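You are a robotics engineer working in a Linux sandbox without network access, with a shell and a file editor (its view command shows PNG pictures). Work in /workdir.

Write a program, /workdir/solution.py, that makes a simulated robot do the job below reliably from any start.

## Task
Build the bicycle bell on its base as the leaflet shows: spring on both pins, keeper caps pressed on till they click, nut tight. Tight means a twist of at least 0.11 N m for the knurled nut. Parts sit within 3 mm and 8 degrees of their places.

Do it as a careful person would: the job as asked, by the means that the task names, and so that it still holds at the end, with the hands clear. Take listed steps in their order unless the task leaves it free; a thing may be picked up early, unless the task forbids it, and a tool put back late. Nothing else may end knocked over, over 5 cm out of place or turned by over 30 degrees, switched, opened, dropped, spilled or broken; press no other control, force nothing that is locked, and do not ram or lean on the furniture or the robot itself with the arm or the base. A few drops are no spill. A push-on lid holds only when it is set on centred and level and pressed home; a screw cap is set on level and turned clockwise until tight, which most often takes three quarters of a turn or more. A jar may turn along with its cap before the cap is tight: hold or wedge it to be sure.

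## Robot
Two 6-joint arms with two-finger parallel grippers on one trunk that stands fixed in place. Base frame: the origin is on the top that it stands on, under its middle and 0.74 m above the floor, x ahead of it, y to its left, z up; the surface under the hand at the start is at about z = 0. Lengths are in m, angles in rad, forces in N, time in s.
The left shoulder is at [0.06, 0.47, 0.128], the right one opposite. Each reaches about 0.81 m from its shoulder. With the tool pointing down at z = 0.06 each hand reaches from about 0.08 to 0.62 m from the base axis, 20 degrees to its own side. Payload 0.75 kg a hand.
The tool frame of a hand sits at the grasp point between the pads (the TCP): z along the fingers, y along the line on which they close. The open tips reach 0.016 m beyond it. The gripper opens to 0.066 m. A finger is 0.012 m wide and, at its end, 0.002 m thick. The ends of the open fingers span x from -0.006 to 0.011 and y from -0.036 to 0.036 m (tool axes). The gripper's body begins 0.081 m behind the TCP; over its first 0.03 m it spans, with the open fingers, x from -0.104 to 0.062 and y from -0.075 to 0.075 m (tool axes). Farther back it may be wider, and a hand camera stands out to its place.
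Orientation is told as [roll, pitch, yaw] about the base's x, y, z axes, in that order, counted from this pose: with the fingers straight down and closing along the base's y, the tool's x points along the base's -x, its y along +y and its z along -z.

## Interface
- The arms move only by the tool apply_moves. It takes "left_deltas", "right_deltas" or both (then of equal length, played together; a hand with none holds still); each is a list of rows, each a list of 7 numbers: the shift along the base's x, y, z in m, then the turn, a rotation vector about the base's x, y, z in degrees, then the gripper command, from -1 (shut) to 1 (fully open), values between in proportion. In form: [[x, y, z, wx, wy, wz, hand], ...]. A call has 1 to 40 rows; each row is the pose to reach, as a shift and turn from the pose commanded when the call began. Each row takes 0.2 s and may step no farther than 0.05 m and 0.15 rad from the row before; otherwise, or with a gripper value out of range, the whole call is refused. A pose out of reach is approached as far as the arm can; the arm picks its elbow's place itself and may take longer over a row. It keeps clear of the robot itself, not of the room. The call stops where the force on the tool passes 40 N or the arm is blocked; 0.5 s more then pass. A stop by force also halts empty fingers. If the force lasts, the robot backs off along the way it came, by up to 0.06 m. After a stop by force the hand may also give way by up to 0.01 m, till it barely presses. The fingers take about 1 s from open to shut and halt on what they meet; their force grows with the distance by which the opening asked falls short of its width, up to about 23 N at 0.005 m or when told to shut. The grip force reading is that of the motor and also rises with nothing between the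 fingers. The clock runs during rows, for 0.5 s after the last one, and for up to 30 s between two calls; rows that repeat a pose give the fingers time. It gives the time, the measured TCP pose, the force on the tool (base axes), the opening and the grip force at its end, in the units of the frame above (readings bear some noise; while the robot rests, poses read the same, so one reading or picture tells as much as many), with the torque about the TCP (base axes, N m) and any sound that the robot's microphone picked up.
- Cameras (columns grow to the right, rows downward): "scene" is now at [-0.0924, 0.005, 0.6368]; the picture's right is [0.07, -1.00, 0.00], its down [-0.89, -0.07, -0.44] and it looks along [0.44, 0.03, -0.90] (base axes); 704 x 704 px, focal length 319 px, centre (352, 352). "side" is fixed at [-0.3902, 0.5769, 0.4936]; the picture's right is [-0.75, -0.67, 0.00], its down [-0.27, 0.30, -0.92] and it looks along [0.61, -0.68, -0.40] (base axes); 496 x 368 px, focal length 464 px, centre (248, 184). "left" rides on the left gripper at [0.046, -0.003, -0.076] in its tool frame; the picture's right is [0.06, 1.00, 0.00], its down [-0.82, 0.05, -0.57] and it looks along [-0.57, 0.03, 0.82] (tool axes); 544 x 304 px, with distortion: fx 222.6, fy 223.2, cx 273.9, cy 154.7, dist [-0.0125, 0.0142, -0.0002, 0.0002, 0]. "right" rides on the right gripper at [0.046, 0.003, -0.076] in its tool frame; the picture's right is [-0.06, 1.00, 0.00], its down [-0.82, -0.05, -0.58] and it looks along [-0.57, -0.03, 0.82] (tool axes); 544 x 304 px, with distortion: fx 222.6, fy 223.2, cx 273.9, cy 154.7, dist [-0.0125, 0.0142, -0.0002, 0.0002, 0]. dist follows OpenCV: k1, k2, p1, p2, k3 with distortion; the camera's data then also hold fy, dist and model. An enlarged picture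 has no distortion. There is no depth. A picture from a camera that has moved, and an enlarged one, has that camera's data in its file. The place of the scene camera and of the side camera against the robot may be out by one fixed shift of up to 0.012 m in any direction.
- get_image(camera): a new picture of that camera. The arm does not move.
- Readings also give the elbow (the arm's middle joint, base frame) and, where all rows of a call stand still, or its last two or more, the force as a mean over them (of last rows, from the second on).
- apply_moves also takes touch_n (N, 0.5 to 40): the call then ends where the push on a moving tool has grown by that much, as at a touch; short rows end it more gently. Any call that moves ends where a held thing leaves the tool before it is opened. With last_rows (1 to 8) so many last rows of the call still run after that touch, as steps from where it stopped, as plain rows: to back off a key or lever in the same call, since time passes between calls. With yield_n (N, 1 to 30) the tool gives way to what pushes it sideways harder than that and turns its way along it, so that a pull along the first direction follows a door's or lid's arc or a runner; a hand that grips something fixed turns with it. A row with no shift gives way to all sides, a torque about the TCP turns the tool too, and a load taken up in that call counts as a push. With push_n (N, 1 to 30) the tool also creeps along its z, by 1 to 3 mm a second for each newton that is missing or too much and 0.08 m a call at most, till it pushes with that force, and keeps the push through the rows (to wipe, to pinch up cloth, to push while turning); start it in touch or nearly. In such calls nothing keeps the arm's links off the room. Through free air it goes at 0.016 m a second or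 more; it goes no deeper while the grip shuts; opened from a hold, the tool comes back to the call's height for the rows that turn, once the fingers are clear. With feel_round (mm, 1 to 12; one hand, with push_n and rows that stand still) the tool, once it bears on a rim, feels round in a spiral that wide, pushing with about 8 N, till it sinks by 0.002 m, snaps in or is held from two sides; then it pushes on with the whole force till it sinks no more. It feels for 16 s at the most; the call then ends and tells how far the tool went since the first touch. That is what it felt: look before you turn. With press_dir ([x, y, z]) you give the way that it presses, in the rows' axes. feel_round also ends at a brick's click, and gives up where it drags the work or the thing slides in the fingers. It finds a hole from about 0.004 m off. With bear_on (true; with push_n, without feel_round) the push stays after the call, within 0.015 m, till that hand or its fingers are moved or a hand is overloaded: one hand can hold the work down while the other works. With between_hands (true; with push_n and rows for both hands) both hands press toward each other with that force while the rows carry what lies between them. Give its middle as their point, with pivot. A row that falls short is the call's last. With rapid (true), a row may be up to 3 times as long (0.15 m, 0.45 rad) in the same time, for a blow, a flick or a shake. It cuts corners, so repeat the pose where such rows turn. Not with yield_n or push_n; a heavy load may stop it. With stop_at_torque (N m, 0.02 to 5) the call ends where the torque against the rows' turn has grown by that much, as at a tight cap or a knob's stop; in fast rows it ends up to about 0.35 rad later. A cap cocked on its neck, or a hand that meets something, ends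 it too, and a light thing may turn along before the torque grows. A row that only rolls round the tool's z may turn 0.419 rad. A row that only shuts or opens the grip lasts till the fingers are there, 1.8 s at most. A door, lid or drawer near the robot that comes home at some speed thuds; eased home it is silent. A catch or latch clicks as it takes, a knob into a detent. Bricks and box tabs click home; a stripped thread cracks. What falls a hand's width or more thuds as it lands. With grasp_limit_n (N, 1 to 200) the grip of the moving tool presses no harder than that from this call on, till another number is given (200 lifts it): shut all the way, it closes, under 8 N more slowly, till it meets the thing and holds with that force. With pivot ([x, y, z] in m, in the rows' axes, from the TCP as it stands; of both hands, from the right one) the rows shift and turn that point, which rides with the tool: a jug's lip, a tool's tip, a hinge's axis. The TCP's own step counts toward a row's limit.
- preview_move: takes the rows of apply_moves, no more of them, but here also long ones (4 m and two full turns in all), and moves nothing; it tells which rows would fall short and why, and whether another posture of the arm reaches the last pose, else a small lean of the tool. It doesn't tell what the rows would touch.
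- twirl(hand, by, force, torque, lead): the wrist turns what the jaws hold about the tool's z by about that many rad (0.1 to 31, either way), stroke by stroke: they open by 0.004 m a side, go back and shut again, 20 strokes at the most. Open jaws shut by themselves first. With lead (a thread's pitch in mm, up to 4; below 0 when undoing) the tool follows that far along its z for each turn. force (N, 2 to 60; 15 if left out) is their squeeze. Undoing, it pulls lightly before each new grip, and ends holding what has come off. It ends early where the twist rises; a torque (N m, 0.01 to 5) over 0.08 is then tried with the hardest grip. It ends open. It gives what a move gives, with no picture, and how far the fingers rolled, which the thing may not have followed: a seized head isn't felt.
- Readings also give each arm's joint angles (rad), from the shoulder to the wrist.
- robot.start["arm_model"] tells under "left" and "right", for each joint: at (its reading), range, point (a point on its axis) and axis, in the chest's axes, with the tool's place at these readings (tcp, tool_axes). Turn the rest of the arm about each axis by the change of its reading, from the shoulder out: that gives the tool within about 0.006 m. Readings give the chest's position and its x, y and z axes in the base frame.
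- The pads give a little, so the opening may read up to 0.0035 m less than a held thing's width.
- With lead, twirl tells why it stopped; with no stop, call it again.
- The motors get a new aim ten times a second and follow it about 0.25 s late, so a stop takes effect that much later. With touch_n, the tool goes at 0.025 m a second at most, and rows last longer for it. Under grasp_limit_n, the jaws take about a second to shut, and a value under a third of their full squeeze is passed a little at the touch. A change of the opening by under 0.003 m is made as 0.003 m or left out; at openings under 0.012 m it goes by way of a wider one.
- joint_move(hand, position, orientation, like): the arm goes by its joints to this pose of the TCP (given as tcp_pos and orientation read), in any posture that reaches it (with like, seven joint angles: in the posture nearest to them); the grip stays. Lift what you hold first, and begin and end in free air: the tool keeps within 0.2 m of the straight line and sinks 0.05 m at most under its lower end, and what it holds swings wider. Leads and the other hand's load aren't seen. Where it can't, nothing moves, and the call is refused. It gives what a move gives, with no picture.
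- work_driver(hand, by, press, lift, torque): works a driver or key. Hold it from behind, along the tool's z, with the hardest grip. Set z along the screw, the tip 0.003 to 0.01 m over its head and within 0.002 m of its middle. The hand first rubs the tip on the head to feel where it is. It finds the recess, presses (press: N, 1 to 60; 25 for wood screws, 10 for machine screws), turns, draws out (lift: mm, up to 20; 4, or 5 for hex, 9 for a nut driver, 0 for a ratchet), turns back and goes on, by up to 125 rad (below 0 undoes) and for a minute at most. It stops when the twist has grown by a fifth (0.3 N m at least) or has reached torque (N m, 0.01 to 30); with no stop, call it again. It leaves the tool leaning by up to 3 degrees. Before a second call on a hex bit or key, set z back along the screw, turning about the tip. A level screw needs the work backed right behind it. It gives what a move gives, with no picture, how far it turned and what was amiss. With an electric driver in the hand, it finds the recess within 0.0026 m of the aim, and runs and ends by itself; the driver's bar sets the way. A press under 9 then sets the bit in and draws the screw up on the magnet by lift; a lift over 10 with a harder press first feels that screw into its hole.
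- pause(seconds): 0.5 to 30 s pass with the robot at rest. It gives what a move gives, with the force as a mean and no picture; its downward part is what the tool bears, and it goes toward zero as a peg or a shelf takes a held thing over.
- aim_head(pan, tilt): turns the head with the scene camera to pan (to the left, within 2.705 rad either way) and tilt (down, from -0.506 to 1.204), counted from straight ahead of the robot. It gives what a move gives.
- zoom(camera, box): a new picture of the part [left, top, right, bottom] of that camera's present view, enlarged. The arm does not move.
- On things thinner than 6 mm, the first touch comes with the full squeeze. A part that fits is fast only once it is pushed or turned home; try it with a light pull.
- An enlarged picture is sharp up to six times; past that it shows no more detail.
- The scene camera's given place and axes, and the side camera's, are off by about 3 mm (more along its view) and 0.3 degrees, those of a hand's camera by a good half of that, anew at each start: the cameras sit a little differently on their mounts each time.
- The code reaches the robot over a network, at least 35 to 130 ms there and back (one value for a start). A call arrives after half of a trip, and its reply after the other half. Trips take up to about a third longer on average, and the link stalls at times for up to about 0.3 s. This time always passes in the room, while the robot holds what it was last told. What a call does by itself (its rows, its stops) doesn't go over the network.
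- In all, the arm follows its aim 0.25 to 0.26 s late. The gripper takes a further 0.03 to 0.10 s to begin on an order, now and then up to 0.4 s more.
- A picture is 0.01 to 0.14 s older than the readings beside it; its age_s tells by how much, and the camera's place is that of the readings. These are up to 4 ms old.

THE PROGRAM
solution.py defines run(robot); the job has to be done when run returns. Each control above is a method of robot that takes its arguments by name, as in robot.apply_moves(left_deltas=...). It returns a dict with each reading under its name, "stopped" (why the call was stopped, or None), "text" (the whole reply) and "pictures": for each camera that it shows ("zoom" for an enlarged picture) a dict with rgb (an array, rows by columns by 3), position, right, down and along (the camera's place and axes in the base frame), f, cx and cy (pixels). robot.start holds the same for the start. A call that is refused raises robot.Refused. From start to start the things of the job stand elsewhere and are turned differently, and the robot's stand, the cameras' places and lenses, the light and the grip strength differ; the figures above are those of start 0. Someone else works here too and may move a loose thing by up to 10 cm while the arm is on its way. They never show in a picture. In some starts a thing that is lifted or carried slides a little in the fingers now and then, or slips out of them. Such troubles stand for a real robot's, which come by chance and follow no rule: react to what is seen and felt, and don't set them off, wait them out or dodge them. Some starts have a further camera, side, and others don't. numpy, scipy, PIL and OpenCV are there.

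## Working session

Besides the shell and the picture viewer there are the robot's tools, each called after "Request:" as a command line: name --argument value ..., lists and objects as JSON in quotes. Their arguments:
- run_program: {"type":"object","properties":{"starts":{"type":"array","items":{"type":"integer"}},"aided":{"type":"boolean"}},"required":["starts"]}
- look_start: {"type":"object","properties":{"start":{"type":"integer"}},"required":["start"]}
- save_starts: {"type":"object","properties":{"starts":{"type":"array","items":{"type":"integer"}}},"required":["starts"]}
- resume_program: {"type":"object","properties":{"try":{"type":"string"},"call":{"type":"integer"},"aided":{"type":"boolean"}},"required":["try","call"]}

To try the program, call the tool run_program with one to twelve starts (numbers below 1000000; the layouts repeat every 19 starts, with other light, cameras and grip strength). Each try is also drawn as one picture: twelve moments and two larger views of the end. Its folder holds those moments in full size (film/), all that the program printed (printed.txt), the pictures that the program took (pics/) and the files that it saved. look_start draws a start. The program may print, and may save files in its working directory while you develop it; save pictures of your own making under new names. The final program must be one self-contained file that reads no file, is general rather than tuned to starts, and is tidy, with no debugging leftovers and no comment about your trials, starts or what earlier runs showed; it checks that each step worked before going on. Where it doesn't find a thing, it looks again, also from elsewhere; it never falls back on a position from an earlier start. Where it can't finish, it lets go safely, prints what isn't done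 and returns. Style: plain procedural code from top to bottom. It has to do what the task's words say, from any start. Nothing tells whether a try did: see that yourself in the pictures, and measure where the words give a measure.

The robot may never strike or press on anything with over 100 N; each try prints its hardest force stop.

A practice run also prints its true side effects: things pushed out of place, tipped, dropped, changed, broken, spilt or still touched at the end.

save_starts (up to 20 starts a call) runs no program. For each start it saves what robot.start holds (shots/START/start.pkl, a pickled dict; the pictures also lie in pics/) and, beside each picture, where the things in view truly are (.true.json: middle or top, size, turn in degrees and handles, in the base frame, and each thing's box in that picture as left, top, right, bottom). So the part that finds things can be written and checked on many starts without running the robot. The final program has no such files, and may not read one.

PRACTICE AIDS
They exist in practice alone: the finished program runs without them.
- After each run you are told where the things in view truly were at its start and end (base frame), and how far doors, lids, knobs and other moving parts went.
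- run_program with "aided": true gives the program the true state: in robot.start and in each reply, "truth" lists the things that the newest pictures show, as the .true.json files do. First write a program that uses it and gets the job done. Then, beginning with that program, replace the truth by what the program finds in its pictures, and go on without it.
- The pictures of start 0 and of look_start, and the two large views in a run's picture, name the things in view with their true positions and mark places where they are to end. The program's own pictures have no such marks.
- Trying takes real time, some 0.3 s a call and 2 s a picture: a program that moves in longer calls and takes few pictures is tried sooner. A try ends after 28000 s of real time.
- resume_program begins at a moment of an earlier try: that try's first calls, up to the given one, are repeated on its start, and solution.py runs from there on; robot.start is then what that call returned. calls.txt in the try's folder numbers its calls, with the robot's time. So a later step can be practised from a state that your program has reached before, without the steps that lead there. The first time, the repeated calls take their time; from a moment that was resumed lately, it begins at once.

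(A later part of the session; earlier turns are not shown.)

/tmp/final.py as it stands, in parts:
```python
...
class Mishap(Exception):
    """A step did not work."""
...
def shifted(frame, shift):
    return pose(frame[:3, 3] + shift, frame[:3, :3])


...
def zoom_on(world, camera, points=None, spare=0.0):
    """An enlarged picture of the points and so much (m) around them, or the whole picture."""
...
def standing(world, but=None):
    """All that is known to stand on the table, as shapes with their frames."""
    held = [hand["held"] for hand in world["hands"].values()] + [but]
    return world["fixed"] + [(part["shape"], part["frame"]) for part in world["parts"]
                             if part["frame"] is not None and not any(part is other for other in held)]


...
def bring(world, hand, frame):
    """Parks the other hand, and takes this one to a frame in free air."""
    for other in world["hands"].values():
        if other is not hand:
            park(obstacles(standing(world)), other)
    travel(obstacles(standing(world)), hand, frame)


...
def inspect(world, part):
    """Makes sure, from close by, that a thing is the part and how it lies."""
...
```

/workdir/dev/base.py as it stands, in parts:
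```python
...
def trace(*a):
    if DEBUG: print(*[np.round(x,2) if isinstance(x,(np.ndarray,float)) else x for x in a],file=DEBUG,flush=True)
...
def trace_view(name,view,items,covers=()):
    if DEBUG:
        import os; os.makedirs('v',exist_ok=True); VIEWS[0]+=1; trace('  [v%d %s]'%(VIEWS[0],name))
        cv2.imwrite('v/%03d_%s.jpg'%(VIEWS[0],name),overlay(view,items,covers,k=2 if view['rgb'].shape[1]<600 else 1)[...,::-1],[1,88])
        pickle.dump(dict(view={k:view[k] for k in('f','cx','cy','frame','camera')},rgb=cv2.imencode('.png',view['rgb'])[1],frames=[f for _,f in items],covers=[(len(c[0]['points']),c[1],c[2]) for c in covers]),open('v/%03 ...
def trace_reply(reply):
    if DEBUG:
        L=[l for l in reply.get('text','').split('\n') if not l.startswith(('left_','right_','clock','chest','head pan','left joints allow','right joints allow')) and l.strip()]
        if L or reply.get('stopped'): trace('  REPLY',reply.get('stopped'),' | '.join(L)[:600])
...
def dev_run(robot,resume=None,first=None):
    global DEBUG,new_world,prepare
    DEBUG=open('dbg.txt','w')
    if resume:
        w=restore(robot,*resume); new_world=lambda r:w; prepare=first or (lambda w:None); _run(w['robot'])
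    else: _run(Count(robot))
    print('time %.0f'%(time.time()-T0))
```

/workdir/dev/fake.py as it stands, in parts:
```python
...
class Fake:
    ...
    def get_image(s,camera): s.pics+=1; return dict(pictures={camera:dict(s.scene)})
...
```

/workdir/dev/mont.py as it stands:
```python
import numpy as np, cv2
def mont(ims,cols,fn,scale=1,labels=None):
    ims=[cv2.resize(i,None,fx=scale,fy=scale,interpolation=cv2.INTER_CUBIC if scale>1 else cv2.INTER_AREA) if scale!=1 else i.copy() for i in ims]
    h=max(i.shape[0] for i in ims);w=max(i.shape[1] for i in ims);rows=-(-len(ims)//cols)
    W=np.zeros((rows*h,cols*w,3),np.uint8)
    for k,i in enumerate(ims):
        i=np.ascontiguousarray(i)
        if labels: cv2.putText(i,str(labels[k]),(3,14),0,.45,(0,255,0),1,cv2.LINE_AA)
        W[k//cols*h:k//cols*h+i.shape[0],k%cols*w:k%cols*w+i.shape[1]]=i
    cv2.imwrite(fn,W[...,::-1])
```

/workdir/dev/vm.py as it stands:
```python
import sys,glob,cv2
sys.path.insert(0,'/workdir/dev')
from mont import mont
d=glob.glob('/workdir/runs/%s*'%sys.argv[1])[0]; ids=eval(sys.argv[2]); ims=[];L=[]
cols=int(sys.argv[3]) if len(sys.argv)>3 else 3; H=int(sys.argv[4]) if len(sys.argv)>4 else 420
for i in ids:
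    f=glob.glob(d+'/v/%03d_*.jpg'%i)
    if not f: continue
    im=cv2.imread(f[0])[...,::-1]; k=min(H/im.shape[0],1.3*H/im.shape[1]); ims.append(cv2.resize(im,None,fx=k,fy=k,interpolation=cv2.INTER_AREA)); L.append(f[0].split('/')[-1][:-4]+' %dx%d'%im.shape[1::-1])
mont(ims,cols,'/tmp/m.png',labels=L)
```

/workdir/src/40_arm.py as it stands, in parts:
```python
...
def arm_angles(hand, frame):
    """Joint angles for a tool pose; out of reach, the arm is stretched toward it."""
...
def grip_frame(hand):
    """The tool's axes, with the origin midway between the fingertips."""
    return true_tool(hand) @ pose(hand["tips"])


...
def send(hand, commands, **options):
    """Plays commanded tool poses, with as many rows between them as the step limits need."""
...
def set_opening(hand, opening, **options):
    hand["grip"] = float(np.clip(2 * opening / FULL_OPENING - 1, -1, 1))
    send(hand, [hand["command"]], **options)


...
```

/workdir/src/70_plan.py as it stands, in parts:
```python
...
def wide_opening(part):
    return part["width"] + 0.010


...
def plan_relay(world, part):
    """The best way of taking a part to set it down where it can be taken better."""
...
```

```bash
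cd /workdir; cat src/90_run.py; cat dev/lg.sh dev/ed.py dev/rv.py dev/build.py
```

```text
# ---------------------------------------------------------------- keeping track of the things

def new_world(robot):
    hands = {name: new_hand(robot, name) for name in ("left", "right")}
    lenses = {name: lens_of(robot.start["pictures"][name], hand["read"]) for name, hand in hands.items()}
    return dict(robot=robot, hands=hands, lenses=lenses, shift=np.zeros(3), parts=parts_in_order(), bell=None,
                fixed=[(robot_shape(hands.values()), np.eye(4))], boards=[gear_board_shape(), dome_board_shape()],
                leaflet=leaflet_shape(), stand=stand_shape(), dish=dish_shape(), post=post_shape(), crown=crown_shape())


def park_both(world):
    for hand in world["hands"].values():
        park(obstacles(standing(world)), hand)


def aim_head(world, pan, tilt):
    world["robot"].aim_head(pan=pan, tilt=tilt)
    world["lenses"]["scene"] = lens_of(world["robot"].get_image(camera="scene")["pictures"]["scene"])
    view = whole_table(world)
    learn_table(world, view)
    return view


def survey(world):
    """Finds the leaflet, the stand and the boards with the scene camera, from several places if need be."""
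    park_both(world)
    for pan, tilt in ((0, 1.15), (0.5, 0.9), (-0.5, 0.9)):
        view = aim_head(world, pan, tilt)
        del world["fixed"][1:]
        leaflet = find_leaflet(world, view)
        if leaflet is not None:
            world["fixed"].append((world["leaflet"], leaflet))
        if world["bell"] is None:
            world["bell"] = find_stand(world, view)
            if world["bell"] is None:
                continue
            world["shift"][2], world["bell"][2, 3] = DISH_HEIGHT - world["bell"][2, 3], DISH_HEIGHT
            view = whole_table(world)
        world["fixed"].append((world["stand"], world["bell"]))
        boards = [None, None]
        for index, shape in enumerate(world["boards"]):
            boards[index] = find_board(world, view, shape)
            if boards[index] is not None:
                world["fixed"].append((shape, boards[index]))
        if all(board is not None for board in boards):
            break
    require(world["bell"] is not None, "the stand was not found")
    return boards


def place_on_boards(world, boards):
    for part in world["parts"]:
        if part["rest"] and boards[part["rest"][0]] is not None:
            part["frame"], part["sure"] = boards[part["rest"][0]] @ pose(np.array(part["rest"][1:]) * MM), True


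def meet_bell(world, hand):
    """Takes a hand's first look at the bell, which tells how that hand truly leans."""
    for distance in (0.085, 0.11, 0.14):
        try:
            if look_from(world, [hand], world["bell"][:3, 3], distance):
                return sight_bell(world, hand, True)
        except Mishap as mishap:
            print("Looking at the bell again:", mishap)


def search(world, part):
    """Seeks a part with the scene camera, and then with the hands' cameras."""
    park_both(world)
    frame, like = max((seek_in(world, part, view) for view in table_views(world)), key=lambda item: item[1])
    ways = [world["bell"][:3, :3] @ spun(z=yaw)[:3, 0] for yaw in (90, 270, 180, 0)]
    middle = carry(world["bell"], [0.03, 0, 0.01 - DISH_HEIGHT])
    places = [(middle + 0.05 * way, way) for way in sorted(ways, key=lambda way: -way[0])]
    places += [(np.array([x, y, 0.01]), None) for y in (0.12, -0.12, 0.33, -0.33) for x in (0.12, 0.33)]
    for point, side in places:
        if like > 0.3:
            break
        sighting = look_from(world, world["hands"].values(), point, 0.13, side)
        if sighting:
            frame, like = seek_in(world, part, sighting[1])
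    require(like > 0.3, "it was not found")
    part["frame"], part["sure"] = frame, False


def inspect(world, part):
    """Makes sure, from close by, that a thing is the part and how it lies."""
    middle = carry(part["frame"], part["middle"])
    sighting = look_from(world, world["hands"].values(), middle, 0.07)
    require(sighting, "it is out of reach")
    hand = sighting[0]
    frame, like = identify(world, part, hand["name"], middle, 0.016)
    if like < 0.33:
        part["decoys"].append(middle)
        part["frame"] = None
        raise Mishap("what was taken for it is something else")
    shift = (middle - carry(frame, part["middle"])) * [1, 1, 0]
    if norm(shift) < 0.012:
        hand["offset"], frame = hand["offset"] + shift, shifted(frame, shift)
    part["frame"], part["sure"], part["decoys"] = frame, True, []


def find_again(world, part):
    """Finds a part that is not where it was. Its board may have been moved, or else the part alone."""
    before = {id(shape): frame for shape, frame in world["fixed"]}
    boards = survey(world)
    if part["rest"]:
        old, new = before.get(id(world["boards"][part["rest"][0]])), boards[part["rest"][0]]
        if old is None or new is None or np.abs(carry(new, [[0.1, 0, 0], [-0.1, 0, 0]]) - carry(old, [[0.1, 0, 0], [-0.1, 0, 0]])).max() < 5 * MM:
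            part["rest"] = None
    place_on_boards(world, boards)
    if part["frame"] is None:
        search(world, part)


# ---------------------------------------------------------------- the job

def recover(world):
    """After a mishap, frees the hands: a part that is still held is put down."""
    for hand in world["hands"].values():
        part = hand["held"]
        if hand["parked"]:
            continue
        if part:
            send(hand, [hand["command"]] * 3)
        if part and not grips(hand, part):
            part["frame"], hand["held"] = None, None
        if not hand["held"] and hand["opening"] < 0.0125:
            set_opening(hand, 0.0125, grasp_limit_n=200)
        rise(hand, HOVER)
        if hand["held"]:
            put_down(world, hand)


def attempt(world, part):
    """One try at bringing a part to its seat, or at least to where it can be taken there."""
    if part["frame"] is None:
        find_again(world, part)
    if not part["sure"]:
        inspect(world, part)
    cost, plan = plan_direct(world, part)
    if plan is None:
        cost, plan = plan_relay(world, part)
        require(plan, "no hand can take it")
        trace('== relay', part['name'], cost, plan['hand']['name'], np.degrees(math.atan2(plan['grip'][2, 0], -plan['grip'][2, 2])))
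        pick(world, part, plan)
        put_down(world, plan["hand"])
        return
    trace('== plan', part['name'], cost, plan['hand']['name'], np.degrees(math.atan2(plan['grip'][2, 0], -plan['grip'][2, 2])))
    if part["kind"] == "dome":
        rehearse(world, part, plan)
    pick(world, part, plan)
    plan["hand"]["turn"] = plan["seat_turn"]
    seat(world, plan["hand"])


def make_fast(world, part):
    """Does what a part needs once it is on its seat."""
    if part["kind"] == "cap" and not part["fast"]:
        press_on(world, part)
    if part["kind"] == "nut":
        screw_on(world, part)
    if part["name"] in ("lever", "second cap"):
        turn_straight(world, part["host"] or part)


def build(world, part):
    for _ in range(8):
        trace_checkpoint(world, part['name'])
        try:
            if not part["built"]:
                attempt(world, part)
            if part["built"]:
                return make_fast(world, part)
        except Mishap as mishap:
            print("Trouble with the %s: %s" % (part["name"], mishap))
            trace('MISHAP', part['name'], mishap)
            recover(world)
    raise Mishap("the %s could not be fitted" % part["name"])


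def prepare(world):
    place_on_boards(world, survey(world))
    for hand in world["hands"].values():
        sight_fingers(world, hand)
    views = table_views(world)
    for part in world["parts"]:
        if part["frame"] is None:
            frame, like = max((seek_in(world, part, view) for view in views), key=lambda item: item[1])
            part["frame"] = frame if like > 0.3 else None
    for hand in world["hands"].values():
        meet_bell(world, hand)
    for part in world["parts"]:
        if part["frame"] is None:
            search(world, part)


def run(robot):
    world = new_world(robot)
    try:
        prepare(world)
        for part in world["parts"]:
            build(world, part)
        print("The bell is built.")
    except (Mishap, robot.Refused) as trouble:
        print("Stopped:", trouble)
        print("Not fitted:", ", ".join(part["name"] for part in world["parts"] if not part["built"]))
    park_both(world)
#!/bin/bash
# lg.sh RUN FROMPATTERN [TOPATTERN] : compact log
awk -v a="$2" -v b="${3:-ZZZZ}" '$0~a{f=1} f&&$0~b&&!($0~a){exit} f' /workdir/runs/$1/dbg.txt | grep -v "${4:-   sink\|   rise}" | tr -s ' ' | sed 's/\[ /[/g; s/ \]/]/g' | paste -sd' ' | sed 's/####/\n####/g; s/ part / /g; s/  */ /g; s/\[v\([0-9]*\) [a-z]*\]/v\1/g'
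def sub(f,a,b,n=1):
    s=open('/workdir/src/'+f).read(); assert s.count(a)>=1,(f,a); open('/workdir/src/'+f,'w').write(s.replace(a,b) if n==0 else s.replace(a,b,n))
def between(f,a,b,new):
    s=open('/workdir/src/'+f).read(); i=s.index(a); j=s.index(b,i) if b else len(s); open('/workdir/src/'+f,'w').write(s[:i]+new+s[j:])
exec(open('/workdir/dev/base.py').read())
PARTS={p['kind']:p for p in parts_in_order()}
SH={len(s['points']):s for s in [p['shape'] for p in PARTS.values()]+[stand_shape(),dish_shape(),post_shape()]}
def loadv(run,i,opening=None):
    d=pickle.load(open(glob.glob('/workdir/runs/%s/v/%03d.pkl'%(run,i))[0],'rb')); v=d['view']; F=v['frame']
    view=prepared(dict(v,rgb=cv2.imdecode(d['rgb'],1),position=F[:3,3],right=F[:3,0],down=F[:3,1],along=F[:3,2]))
    covers=[(SH[n],f,s) for n,f,s in d['covers'][1:] if n in SH]
    if opening is not None and d['covers']: covers=[(fingers_shape(opening),)+tuple(d['covers'][0][1:])]+covers
    return view,d['frames'],covers
import glob,re,ast,sys
out=[]
for f in sorted(glob.glob('/workdir/src/*.py')):
    out+= [l for l in open(f).read().rstrip('\n').split('\n') if not re.match(r'\s*trace(_\w+)?\(',l)]+['','']
s='\n'.join(out); s=re.sub(r'\n{4,}','\n\n\n',s).rstrip('\n')+'\n'
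s=re.sub(r'\n{2,}(# -{20,})',r'\n\n\n\1',s)
t=ast.parse(s)
# unused / undefined names
import builtins
top={n.name for n in t.body if isinstance(n,(ast.FunctionDef,ast.ClassDef))}|{x.id for n in t.body if isinstance(n,ast.Assign) for x in ast.walk(n) if isinstance(x,ast.Name) and isinstance(x.ctx,ast.Store)}|{(a.asname or a.name) for n in t.body if isinstance(n,(ast.Import,ast.ImportFrom)) for a in n.names}
loads={x.id for x in ast.walk(t) if isinstance(x,ast.Name) and isinstance(x.ctx,ast.Load)}
print('unused top:',top-loads-{'run'})
for n in t.body:
    if isinstance(n,ast.FunctionDef):
        st={x.id for x in ast.walk(n) if isinstance(x,ast.Name) and isinstance(x.ctx,ast.Store)}|{x.arg for x in ast.walk(n) if isinstance(x,ast.arg)}|{x.name for x in ast.walk(n) if isinstance(x,(ast.FunctionDef,ast.ExceptHandler)) and x is not n and x.name}
        ld={x.id for x in ast.walk(n) if isinstance(x,ast.Name) and isinstance(x.ctx,ast.Load)}
        if st-ld-{'_'}: print('unused in',n.name,st-ld-{'_'})
        if ld-st-top-set(dir(builtins)): print('UNDEFINED in',n.name,ld-st-top-set(dir(builtins)))
        if st&top: print('shadow in',n.name,st&top)
print('lines',s.count('\n'),'long',sum(len(l)>125 for l in s.split('\n')))
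open(sys.argv[1] if len(sys.argv)>1 else '/tmp/final.py','w').write(s)
```

```bash
cd /workdir; grep -n "== plan nut\|MISHAP\|checkpoint" runs/023_start17/dbg.txt | tail -22; awk '/checkpoint 969/{f=1} f{print; n++} n>45{exit}' runs/023_start17/dbg.txt | cut -c1-260
```

```text
353:#### checkpoint 298 rotor t=279
464:#### checkpoint 395 first ring t=357
568:#### checkpoint 475 second ring t=426
662:#### checkpoint 547 first cap t=499
777:#### checkpoint 637 press t=571
795:MISHAP first cap stopped in row 2 (left hand): the force on the tool passed its limit at 43 N (the readings are from after the stop); the commanded pose is now the measured one
805:#### checkpoint 659 first cap t=602
827:#### checkpoint 670 press t=608
866:#### checkpoint 691 second cap t=626
1042:#### checkpoint 777 press t=694
1206:#### checkpoint 866 dome t=751
1407:#### checkpoint 969 nut t=833
1428:MISHAP nut the fingers did not get down to it
1441:#### checkpoint 987 nut t=860
1455:MISHAP nut the fingers did not get down to it
1466:#### checkpoint 999 nut t=878
1480:MISHAP nut the fingers did not get down to it
1493:#### checkpoint 1012 nut t=894
1507:MISHAP nut the fingers did not get down to it
1518:#### checkpoint 1024 nut t=911
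1635:#### checkpoint 1082 nut t=969
1642:== plan nut 0.04 left 0.0
#### checkpoint 969 nut t=833
  REPLY None stops so far: 1, the hardest at 43 N
  travel right 0.04 0.1 3.0 [48.45 13.19]
  REPLY None stops so far: 1, the hardest at 43 N
  REPLY None stops so far: 1, the hardest at 43 N
  [v213 lookout]
  [v214 identify]
  identify nut right [353.03  23.8   13.57] 0.86 0.46
== relay nut 1.23 right -24.0
  REPLY None stops so far: 1, the hardest at 43 N
  travel right 0.04 0.04 3.0 [14.62  4.44]
  REPLY None stops so far: 1, the hardest at 43 N
  [v215 nut]
  part nut 0.51 [1.08 0.51 1.13 0.13 0.15 0.03]
  REPLY None stops so far: 1, the hardest at 43 N
   sink 14.0 [  2.43  -1.33 -35.64] [-0.39 -0.61 -0.44]
  REPLY None stops so far: 1, the hardest at 43 N
   sink 12.5 [  1.63  -1.07 -35.74] [-0.87  0.1  -0.06]
  REPLY None stops so far: 1, the hardest at 43 N
   sink 12.5 [  1.14  -1.09 -35.55] [-0.97  0.2  -0.1 ]
  REPLY None stops so far: 1, the hardest at 43 N
MISHAP nut the fingers did not get down to it
  REPLY None stops so far: 1, the hardest at 43 N
   rise [6.73 3.42 6.5 ] [ 0.7  -1.34 -0.25] [-6.4, -7.1, -3.8]
  REPLY None stops so far: 1, the hardest at 43 N
   rise [5.03 1.9  3.89] [ 0.3  -1.02 -0.3 ] [11.4, 12.9, 1.0]
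  REPLY None stops so far: 1, the hardest at 43 N
   rise [1.09 0.46 6.29] [ 0.19 -0.92 -0.29] [11.9, 13.5, 1.5]
  REPLY None stops so far: 1, the hardest at 43 N
   rise [ 0.05 -0.38  8.79] [ 0.05 -0.77 -0.37] [3.1, 2.7, -3.3]
  REPLY None stops so far: 1, the hardest at 43 N
   rise [-1.51 -1.64 14.79] [-0.14 -0.59 -0.37] [-0.7, -1.0, -4.5]
  REPLY None stops so far: 1, the hardest at 43 N
   rise [ 0.62  1.34 37.8 ] [ 0.75 -1.31 -0.25] [-5.7, -7.0, -3.9]
#### checkpoint 987 nut t=860
== relay nut 1.27 right -24.0
  REPLY None stops so far: 1, the hardest at 43 N
  travel right 0 0.02 1.44 [27.76  5.53]
  REPLY None stops so far: 1, the hardest at 43 N
  [v216 nut]
  part nut 0.52 [-0.1   0.05 -0.12 -0.23  0.03  0.02]
  REPLY None stops so far: 1, the hardest at 43 N
   sink 14.7 [  1.57  -0.64 -36.17] [-0.45 -0.52  0.34]
  REPLY None stops so far: 1, the hardest at 43 N
   sink 12.7 [  0.57  -0.46 -35.78] [-1.02  0.05 -0.2 ]
  REPLY None stops so far: 1, the hardest at 43 N
```

```bash
cd /workdir; for s in 8 17; do echo == $s; grep -B3 -A14 "checkpoint.*press" runs/023_start$s/dbg.txt | grep "press\|REPLY" | cut -c1-200 | head -40; done
```

```text
== 8
#### checkpoint 550 press t=472
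   press -3.5 [140.2 -61.6 118.2] [0.2, -0.6, 9.7]
  REPLY None heard: snap
   press -7.0 [140.2 -61.4 117. ] [0.1, -1.4, 12.4]
#### checkpoint 655 press t=549
   press -3.5 [127.1 -17.5 119.2] [1.0, -7.6, 5.7]
   press -7.0 [127.2 -17.4 119.1] [1.4, -4.6, 8.7]
   press -10.5 [127.3 -17.3 118.9] [0.6, -2.4, 10.1]
   press -14.0 [127.4 -17.3 118.7] [0.4, -0.7, 13.5]
   press -17.5 [127.6 -17.1 118.6] [0.4, 1.5, 14.4]
   press -21.0 [127.8 -17.3 118.2] [0.4, 2.0, 16.1]
   press -24.5 [128.  -18.2 117.8] [0.8, -2.6, 12.7]
   press -28.0 [128.1 -18.3 117.7] [0.4, 1.6, 17.0]
#### checkpoint 699 press t=591
   press -3.5 [128.3 -17.3 117.6] [1.4, -6.1, 3.1]
   press -7.0 [128.3 -17.3 117.3] [1.1, -2.2, 5.8]
   press -10.5 [128.6 -17.4 117.1] [0.8, -2.4, 11.8]
   press -14.0 [128.3 -17.1 116.8] [0.0, -2.2, 12.0]
   press -17.5 [128.3 -17.  116.6] [-0.1, -2.4, 15.0]
   press -21.0 [128.4 -17.2 116.8] [0.2, 2.8, 17.9]
   press -24.5 [128.4 -17.  116.7] [0.0, 2.8, 19.9]
  REPLY None heard: snap
   press -28.0 [128.4 -17.2 116.7] [-0.2, 6.5, 23.3]
== 17
#### checkpoint 637 press t=571
   press -3.5 [329.2 117.6 118.8] [2.1, 0.0, 7.9]
   press -7.0 [329.9 117.2 117.8] [1.8, -0.8, 15.2]
   press -10.5 [330.7 117.1 117.3] [2.3, 0.7, 16.7]
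   press -14.0 [330.7 117.2 117.2] [1.4, 0.4, 21.3]
   press -17.5 [331.5 117.1 117.4] [-0.4, 0.8, 21.1]
   press -21.0 [332.5 116.8 117.2] [-2.2, 8.0, 28.2]
   press -22.92 [333.5 116.9 117.4] [-2.0, 6.9, 32.0]
   press -24.42 [334.1 116.5 117.1] [1.2, 2.9, 29.6]
   press -25.92 [334.4 116.5 117.1] [0.6, 2.9, 30.5]
   press -27.42 [334.9 116.4 117.3] [1.2, 4.6, 31.2]
#### checkpoint 670 press t=608
  REPLY None stops so far: 1, the hardest at 43 N
  REPLY None stops so far: 1, the hardest at 43 N
  REPLY None stops so far: 1, the hardest at 43 N
  REPLY None stops so far: 1, the hardest at 43 N
  REPLY None stops so far: 1, the hardest at 43 N
   press -3.5 [333.9 115.6 117. ] [0.8, -1.7, 3.5]
  REPLY None stops so far: 1, the hardest at 43 N
   press -7.0 [334.2 115.4 116.2] [1.2, -1.6, 15.2]
  REPLY None stops so far: 1, the hardest at 43 N
   press -10.5 [334.6 115.1 116.1] [0.7, -1.3, 18.4]
#### checkpoint 777 press t=694
  REPLY None stops so far: 1, the hardest at 43 N
  REPLY None stops so far: 1, the hardest at 43 N
  REPLY None stops so far: 1, the hardest at 43 N
  REPLY None stops so far: 1, the hardest at 43 N
  REPLY None stops so far: 1, the hardest at 43 N
  REPLY None stops so far: 1, the hardest at 43 N
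  REPLY None stops so far: 1, the hardest at 43 N
   press -3.5 [316.3  71.7 118.3] [2.4, -2.5, 6.7]
```

```bash
cd /workdir; python - <<'E'
exec(open('dev/ed.py').read())
s=open('dev/base.py').read()
s=s.replace("'left joints allow','right joints allow')","'left joints allow','right joints allow','stops so far')")
open('dev/base.py','w').write(s)
E
cat > solution.py <<'E'
exec(open('/workdir/dev/base.py').read())
def first(w):
    nut=w['parts'][-1]; inspect(w,nut); cost,plan=plan_relay(w,nut); hand=plan['hand']; r=w['robot']
    trace('plan',cost,plan['back'],plan['distance'],nut['frame']@plan['grip'])
    set_opening(hand,wide_opening(nut))
    bring(w,hand,shifted(nut['frame']@plan['grip'],(plan['distance']+.02)*plan['back']))
    for i in range(4):
        trace(hand['reply']['text'])
        trace(grip_frame(hand), arm_angles(hand,hand['command']))
        send(hand,[shifted(hand['command'],-.01*plan['back'])]*2)
    v=zoom_on(w,'scene',grip_frame(hand)[:3,3]+[0,0,.08],.17); trace_view('a',v,standing(w))
    if 'side' in r.start['pictures']: cv2.imwrite('side.png',r.get_image(camera='side')['pictures']['side']['rgb'][...,::-1])
    v=zoom_on(w,hand['name']); trace_view('b',v,[])
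    raise Mishap('end')
def run(robot): dev_run(robot,resume=('023_start17',969),first=first)
E
ls runs/023_start17 | head -30; sed -n 965,972p runs/023_start17/calls.txt | cut -c1-150
```

```text
calls.txt
ck_1012.pkl
ck_1024.pkl
ck_1082.pkl
ck_133.pkl
ck_204.pkl
ck_278.pkl
ck_298.pkl
ck_395.pkl
ck_475.pkl
ck_547.pkl
ck_637.pkl
ck_64.pkl
ck_659.pkl
ck_670.pkl
ck_691.pkl
ck_777.pkl
ck_866.pkl
ck_969.pkl
ck_987.pkl
ck_999.pkl
dbg.txt
film
film.png
pics
printed.txt
solution.py
v
965 964.5 s apply_moves
966 965.5 s apply_moves
967 965.5 s zoom
968 965.7 s get_image
969 965.8 s get_image
970 967.4 s apply_moves
971 972.2 s apply_moves
972 980.0 s apply_moves
```

Request:
resume_program --try "023_start17" --call 969 --aided true

```text
start 17: the program ran to its end; ended at 1002 s after 14 calls; force stops 1, the hardest at 43 N; side effects: none; picture: runs/024_start17/film.png
truly, at the start (base frame, m): thumb lever middle [0.272, 0.23, 0.032], turned -105.0 degrees; return spring middle [0.254, 0.134, 0.025], turned -105.0 degrees; step gear middle [0.189, 0.259, 0.027], turned -105.0 degrees; bell rotor middle [0.363, 0.435, 0.013], turned -142.0 degrees; striker ring middle [0.207, -0.06, 0.025], turned -107.0 degrees; striker ring middle [0.19, -0.112, 0.025], turned -107.0 degrees; bell dome middle [0.073, -0.224, 0.018], turned -124.0 degrees; keeper cap middle [0.175, -0.16, 0.024], turned -107.0 degrees; keeper cap middle [0.162, -0.203, 0.024], turned -107.0 degrees; knurled nut middle [0.353, 0.023, 0.013], turned 37.0 degrees; dome board middle [0.238, -0.143, 0.013], turned -107.0 degrees; gear board middle [0.224, 0.194, 0.016], turned -105.0 degrees; leaflet middle [0.568, 0.165, 0.133], turned -109.0 degrees
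truly, at the end (base frame, m): thumb lever middle [0.311, 0.121, 0.087], turned -91.0 degrees; step gear middle [0.34, 0.09, 0.082], turned -81.0 degrees; bell rotor middle [0.32, 0.09, 0.091], turned 87.0 degrees; striker ring middle [0.321, 0.111, 0.093], turned -4.0 degrees; striker ring middle [0.319, 0.069, 0.093], turned -136.0 degrees; bell dome middle [0.32, 0.09, 0.106], turned 57.0 degrees; keeper cap middle [0.322, 0.111, 0.1], turned -109.0 degrees; keeper cap middle [0.319, 0.069, 0.1], turned 40.0 degrees; knurled nut middle [0.353, 0.023, 0.013], turned 37.0 degrees; gear board middle [0.224, 0.193, 0.016], turned -105.0 degrees; dome board middle [0.238, -0.143, 0.013], turned -107.0 degrees; leaflet middle [0.568, 0.165, 0.133], turned -109.0 degrees
Stopped: end
Not fitted: nut
time 624
```

```bash
cd /workdir; cat runs/024_start17/dbg.txt | grep -v "^left_\|^chest\|^head\|^left j" | cut -c1-200 | head -90; ls runs/024_start17 runs/024_start17/v
```

```text
  travel right 0.04 0.1 3.0 [48.68 13.19]
  [v1 lookout]
  [v2 identify]
  identify nut right [352.88  23.45  13.76] 0.4 0.5
plan 1.22 [0. 0. 1.] 0.04 [[ 0.65 -0.71 -0.29  0.35]
 [-0.65 -0.71  0.29  0.02]
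 [-0.41  0.   -0.91  0.01]
 [ 0.    0.    0.    1.  ]]
  travel right 0.04 0.04 3.0 [15.69  4.27]
clock: 991.2
right_tcp_pos: [0.3511, 0.0201, 0.0929]
right_orientation: [0.049, -0.448, 2.347]
right_ft_force: [5.5, 6.6, 2.4]
right_ft_torque: [-0.14, 0.08, 0.05]
right_gripper_width: 0.0258
right_gripper_force: 0.0
right_joint angles: [0.881, 0.846, 0.0, 0.757, 0.45, 1.545, -1.492]
right_elbow: [0.2279, -0.2661, 0.2819]
right joints allow a turn about the tool's z of: [4.538, -1.571]
stops so far: 1, the hardest at 43 N
[[ 0.64 -0.7  -0.32  0.35]
 [-0.65 -0.71  0.26  0.02]
 [-0.41  0.04 -0.91  0.07]
 [ 0.    0.    0.    1.  ]] [ 0.88  0.81  0.8   0.45  1.5  -1.5 ]
clock: 992.1
right_tcp_pos: [0.3511, 0.0198, 0.0907]
right_orientation: [0.04, -0.457, 2.351]
right_ft_force: [8.3, 7.4, 11.6]
right_ft_torque: [-0.26, 0.24, 0.12]
right_gripper_width: 0.0262
right_gripper_force: 2.2
right_joint angles: [0.878, 0.836, 0.0, 0.785, 0.459, 1.522, -1.504]
right_elbow: [0.2281, -0.2678, 0.285]
right joints allow a turn about the tool's z of: [4.538, -1.396]
stops so far: 1, the hardest at 43 N
[[ 0.64 -0.7  -0.32  0.35]
 [-0.65 -0.71  0.27  0.02]
 [-0.42  0.03 -0.91  0.07]
 [ 0.    0.    0.    1.  ]] [ 0.88  0.81  0.83  0.45  1.47 -1.52]
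clock: 993.1
right_tcp_pos: [0.3513, 0.0199, 0.0908]
right_orientation: [0.028, -0.463, 2.354]
right_ft_force: [5.9, 3.5, 15.9]
right_ft_torque: [-0.35, 0.37, 0.17]
right_gripper_width: 0.027
right_gripper_force: 4.0
right_joint angles: [0.878, 0.826, 0.0, 0.806, 0.463, 1.503, -1.513]
right_elbow: [0.2271, -0.2689, 0.288]
right joints allow a turn about the tool's z of: [4.538, -1.396]
stops so far: 1, the hardest at 43 N
[[ 0.64 -0.7  -0.32  0.35]
 [-0.64 -0.71  0.28  0.02]
 [-0.42  0.02 -0.91  0.07]
 [ 0.    0.    0.    1.  ]] [ 0.88  0.82  0.85  0.45  1.44 -1.53]
clock: 994.1
right_tcp_pos: [0.3515, 0.02, 0.0909]
right_orientation: [0.014, -0.466, 2.36]
right_ft_force: [3.3, -1.6, 22.1]
right_ft_torque: [-0.47, 0.48, 0.21]
right_gripper_width: 0.0277
right_gripper_force: 4.8
right_joint angles: [0.876, 0.813, 0.0, 0.831, 0.466, 1.48, -1.525]
right_elbow: [0.226, -0.2709, 0.2911]
right joints allow a turn about the tool's z of: [4.538, -1.396]
stops so far: 1, the hardest at 43 N
[[ 0.64 -0.7  -0.31  0.35]
 [-0.64 -0.71  0.29  0.02]
 [-0.42  0.01 -0.91  0.07]
 [ 0.    0.    0.    1.  ]] [ 0.88  0.82  0.88  0.45  1.42 -1.54]
  [v3 a]
  [v4 b]
  travel right 0 0.02 3.0 [  4.62 122.61]
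runs/024_start17:
calls.txt
dbg.txt
film
film.png
pics
printed.txt
solution.py
v

runs/024_start17/v:
001.pkl
001_lookout.jpg
002.pkl
002_identify.jpg
003.pkl
003_a.jpg
004.pkl
004_b.jpg
```

```bash
cd /workdir; python dev/vm.py 024_start17 "[3,4]" 2 600
```

```text
(no output)
```

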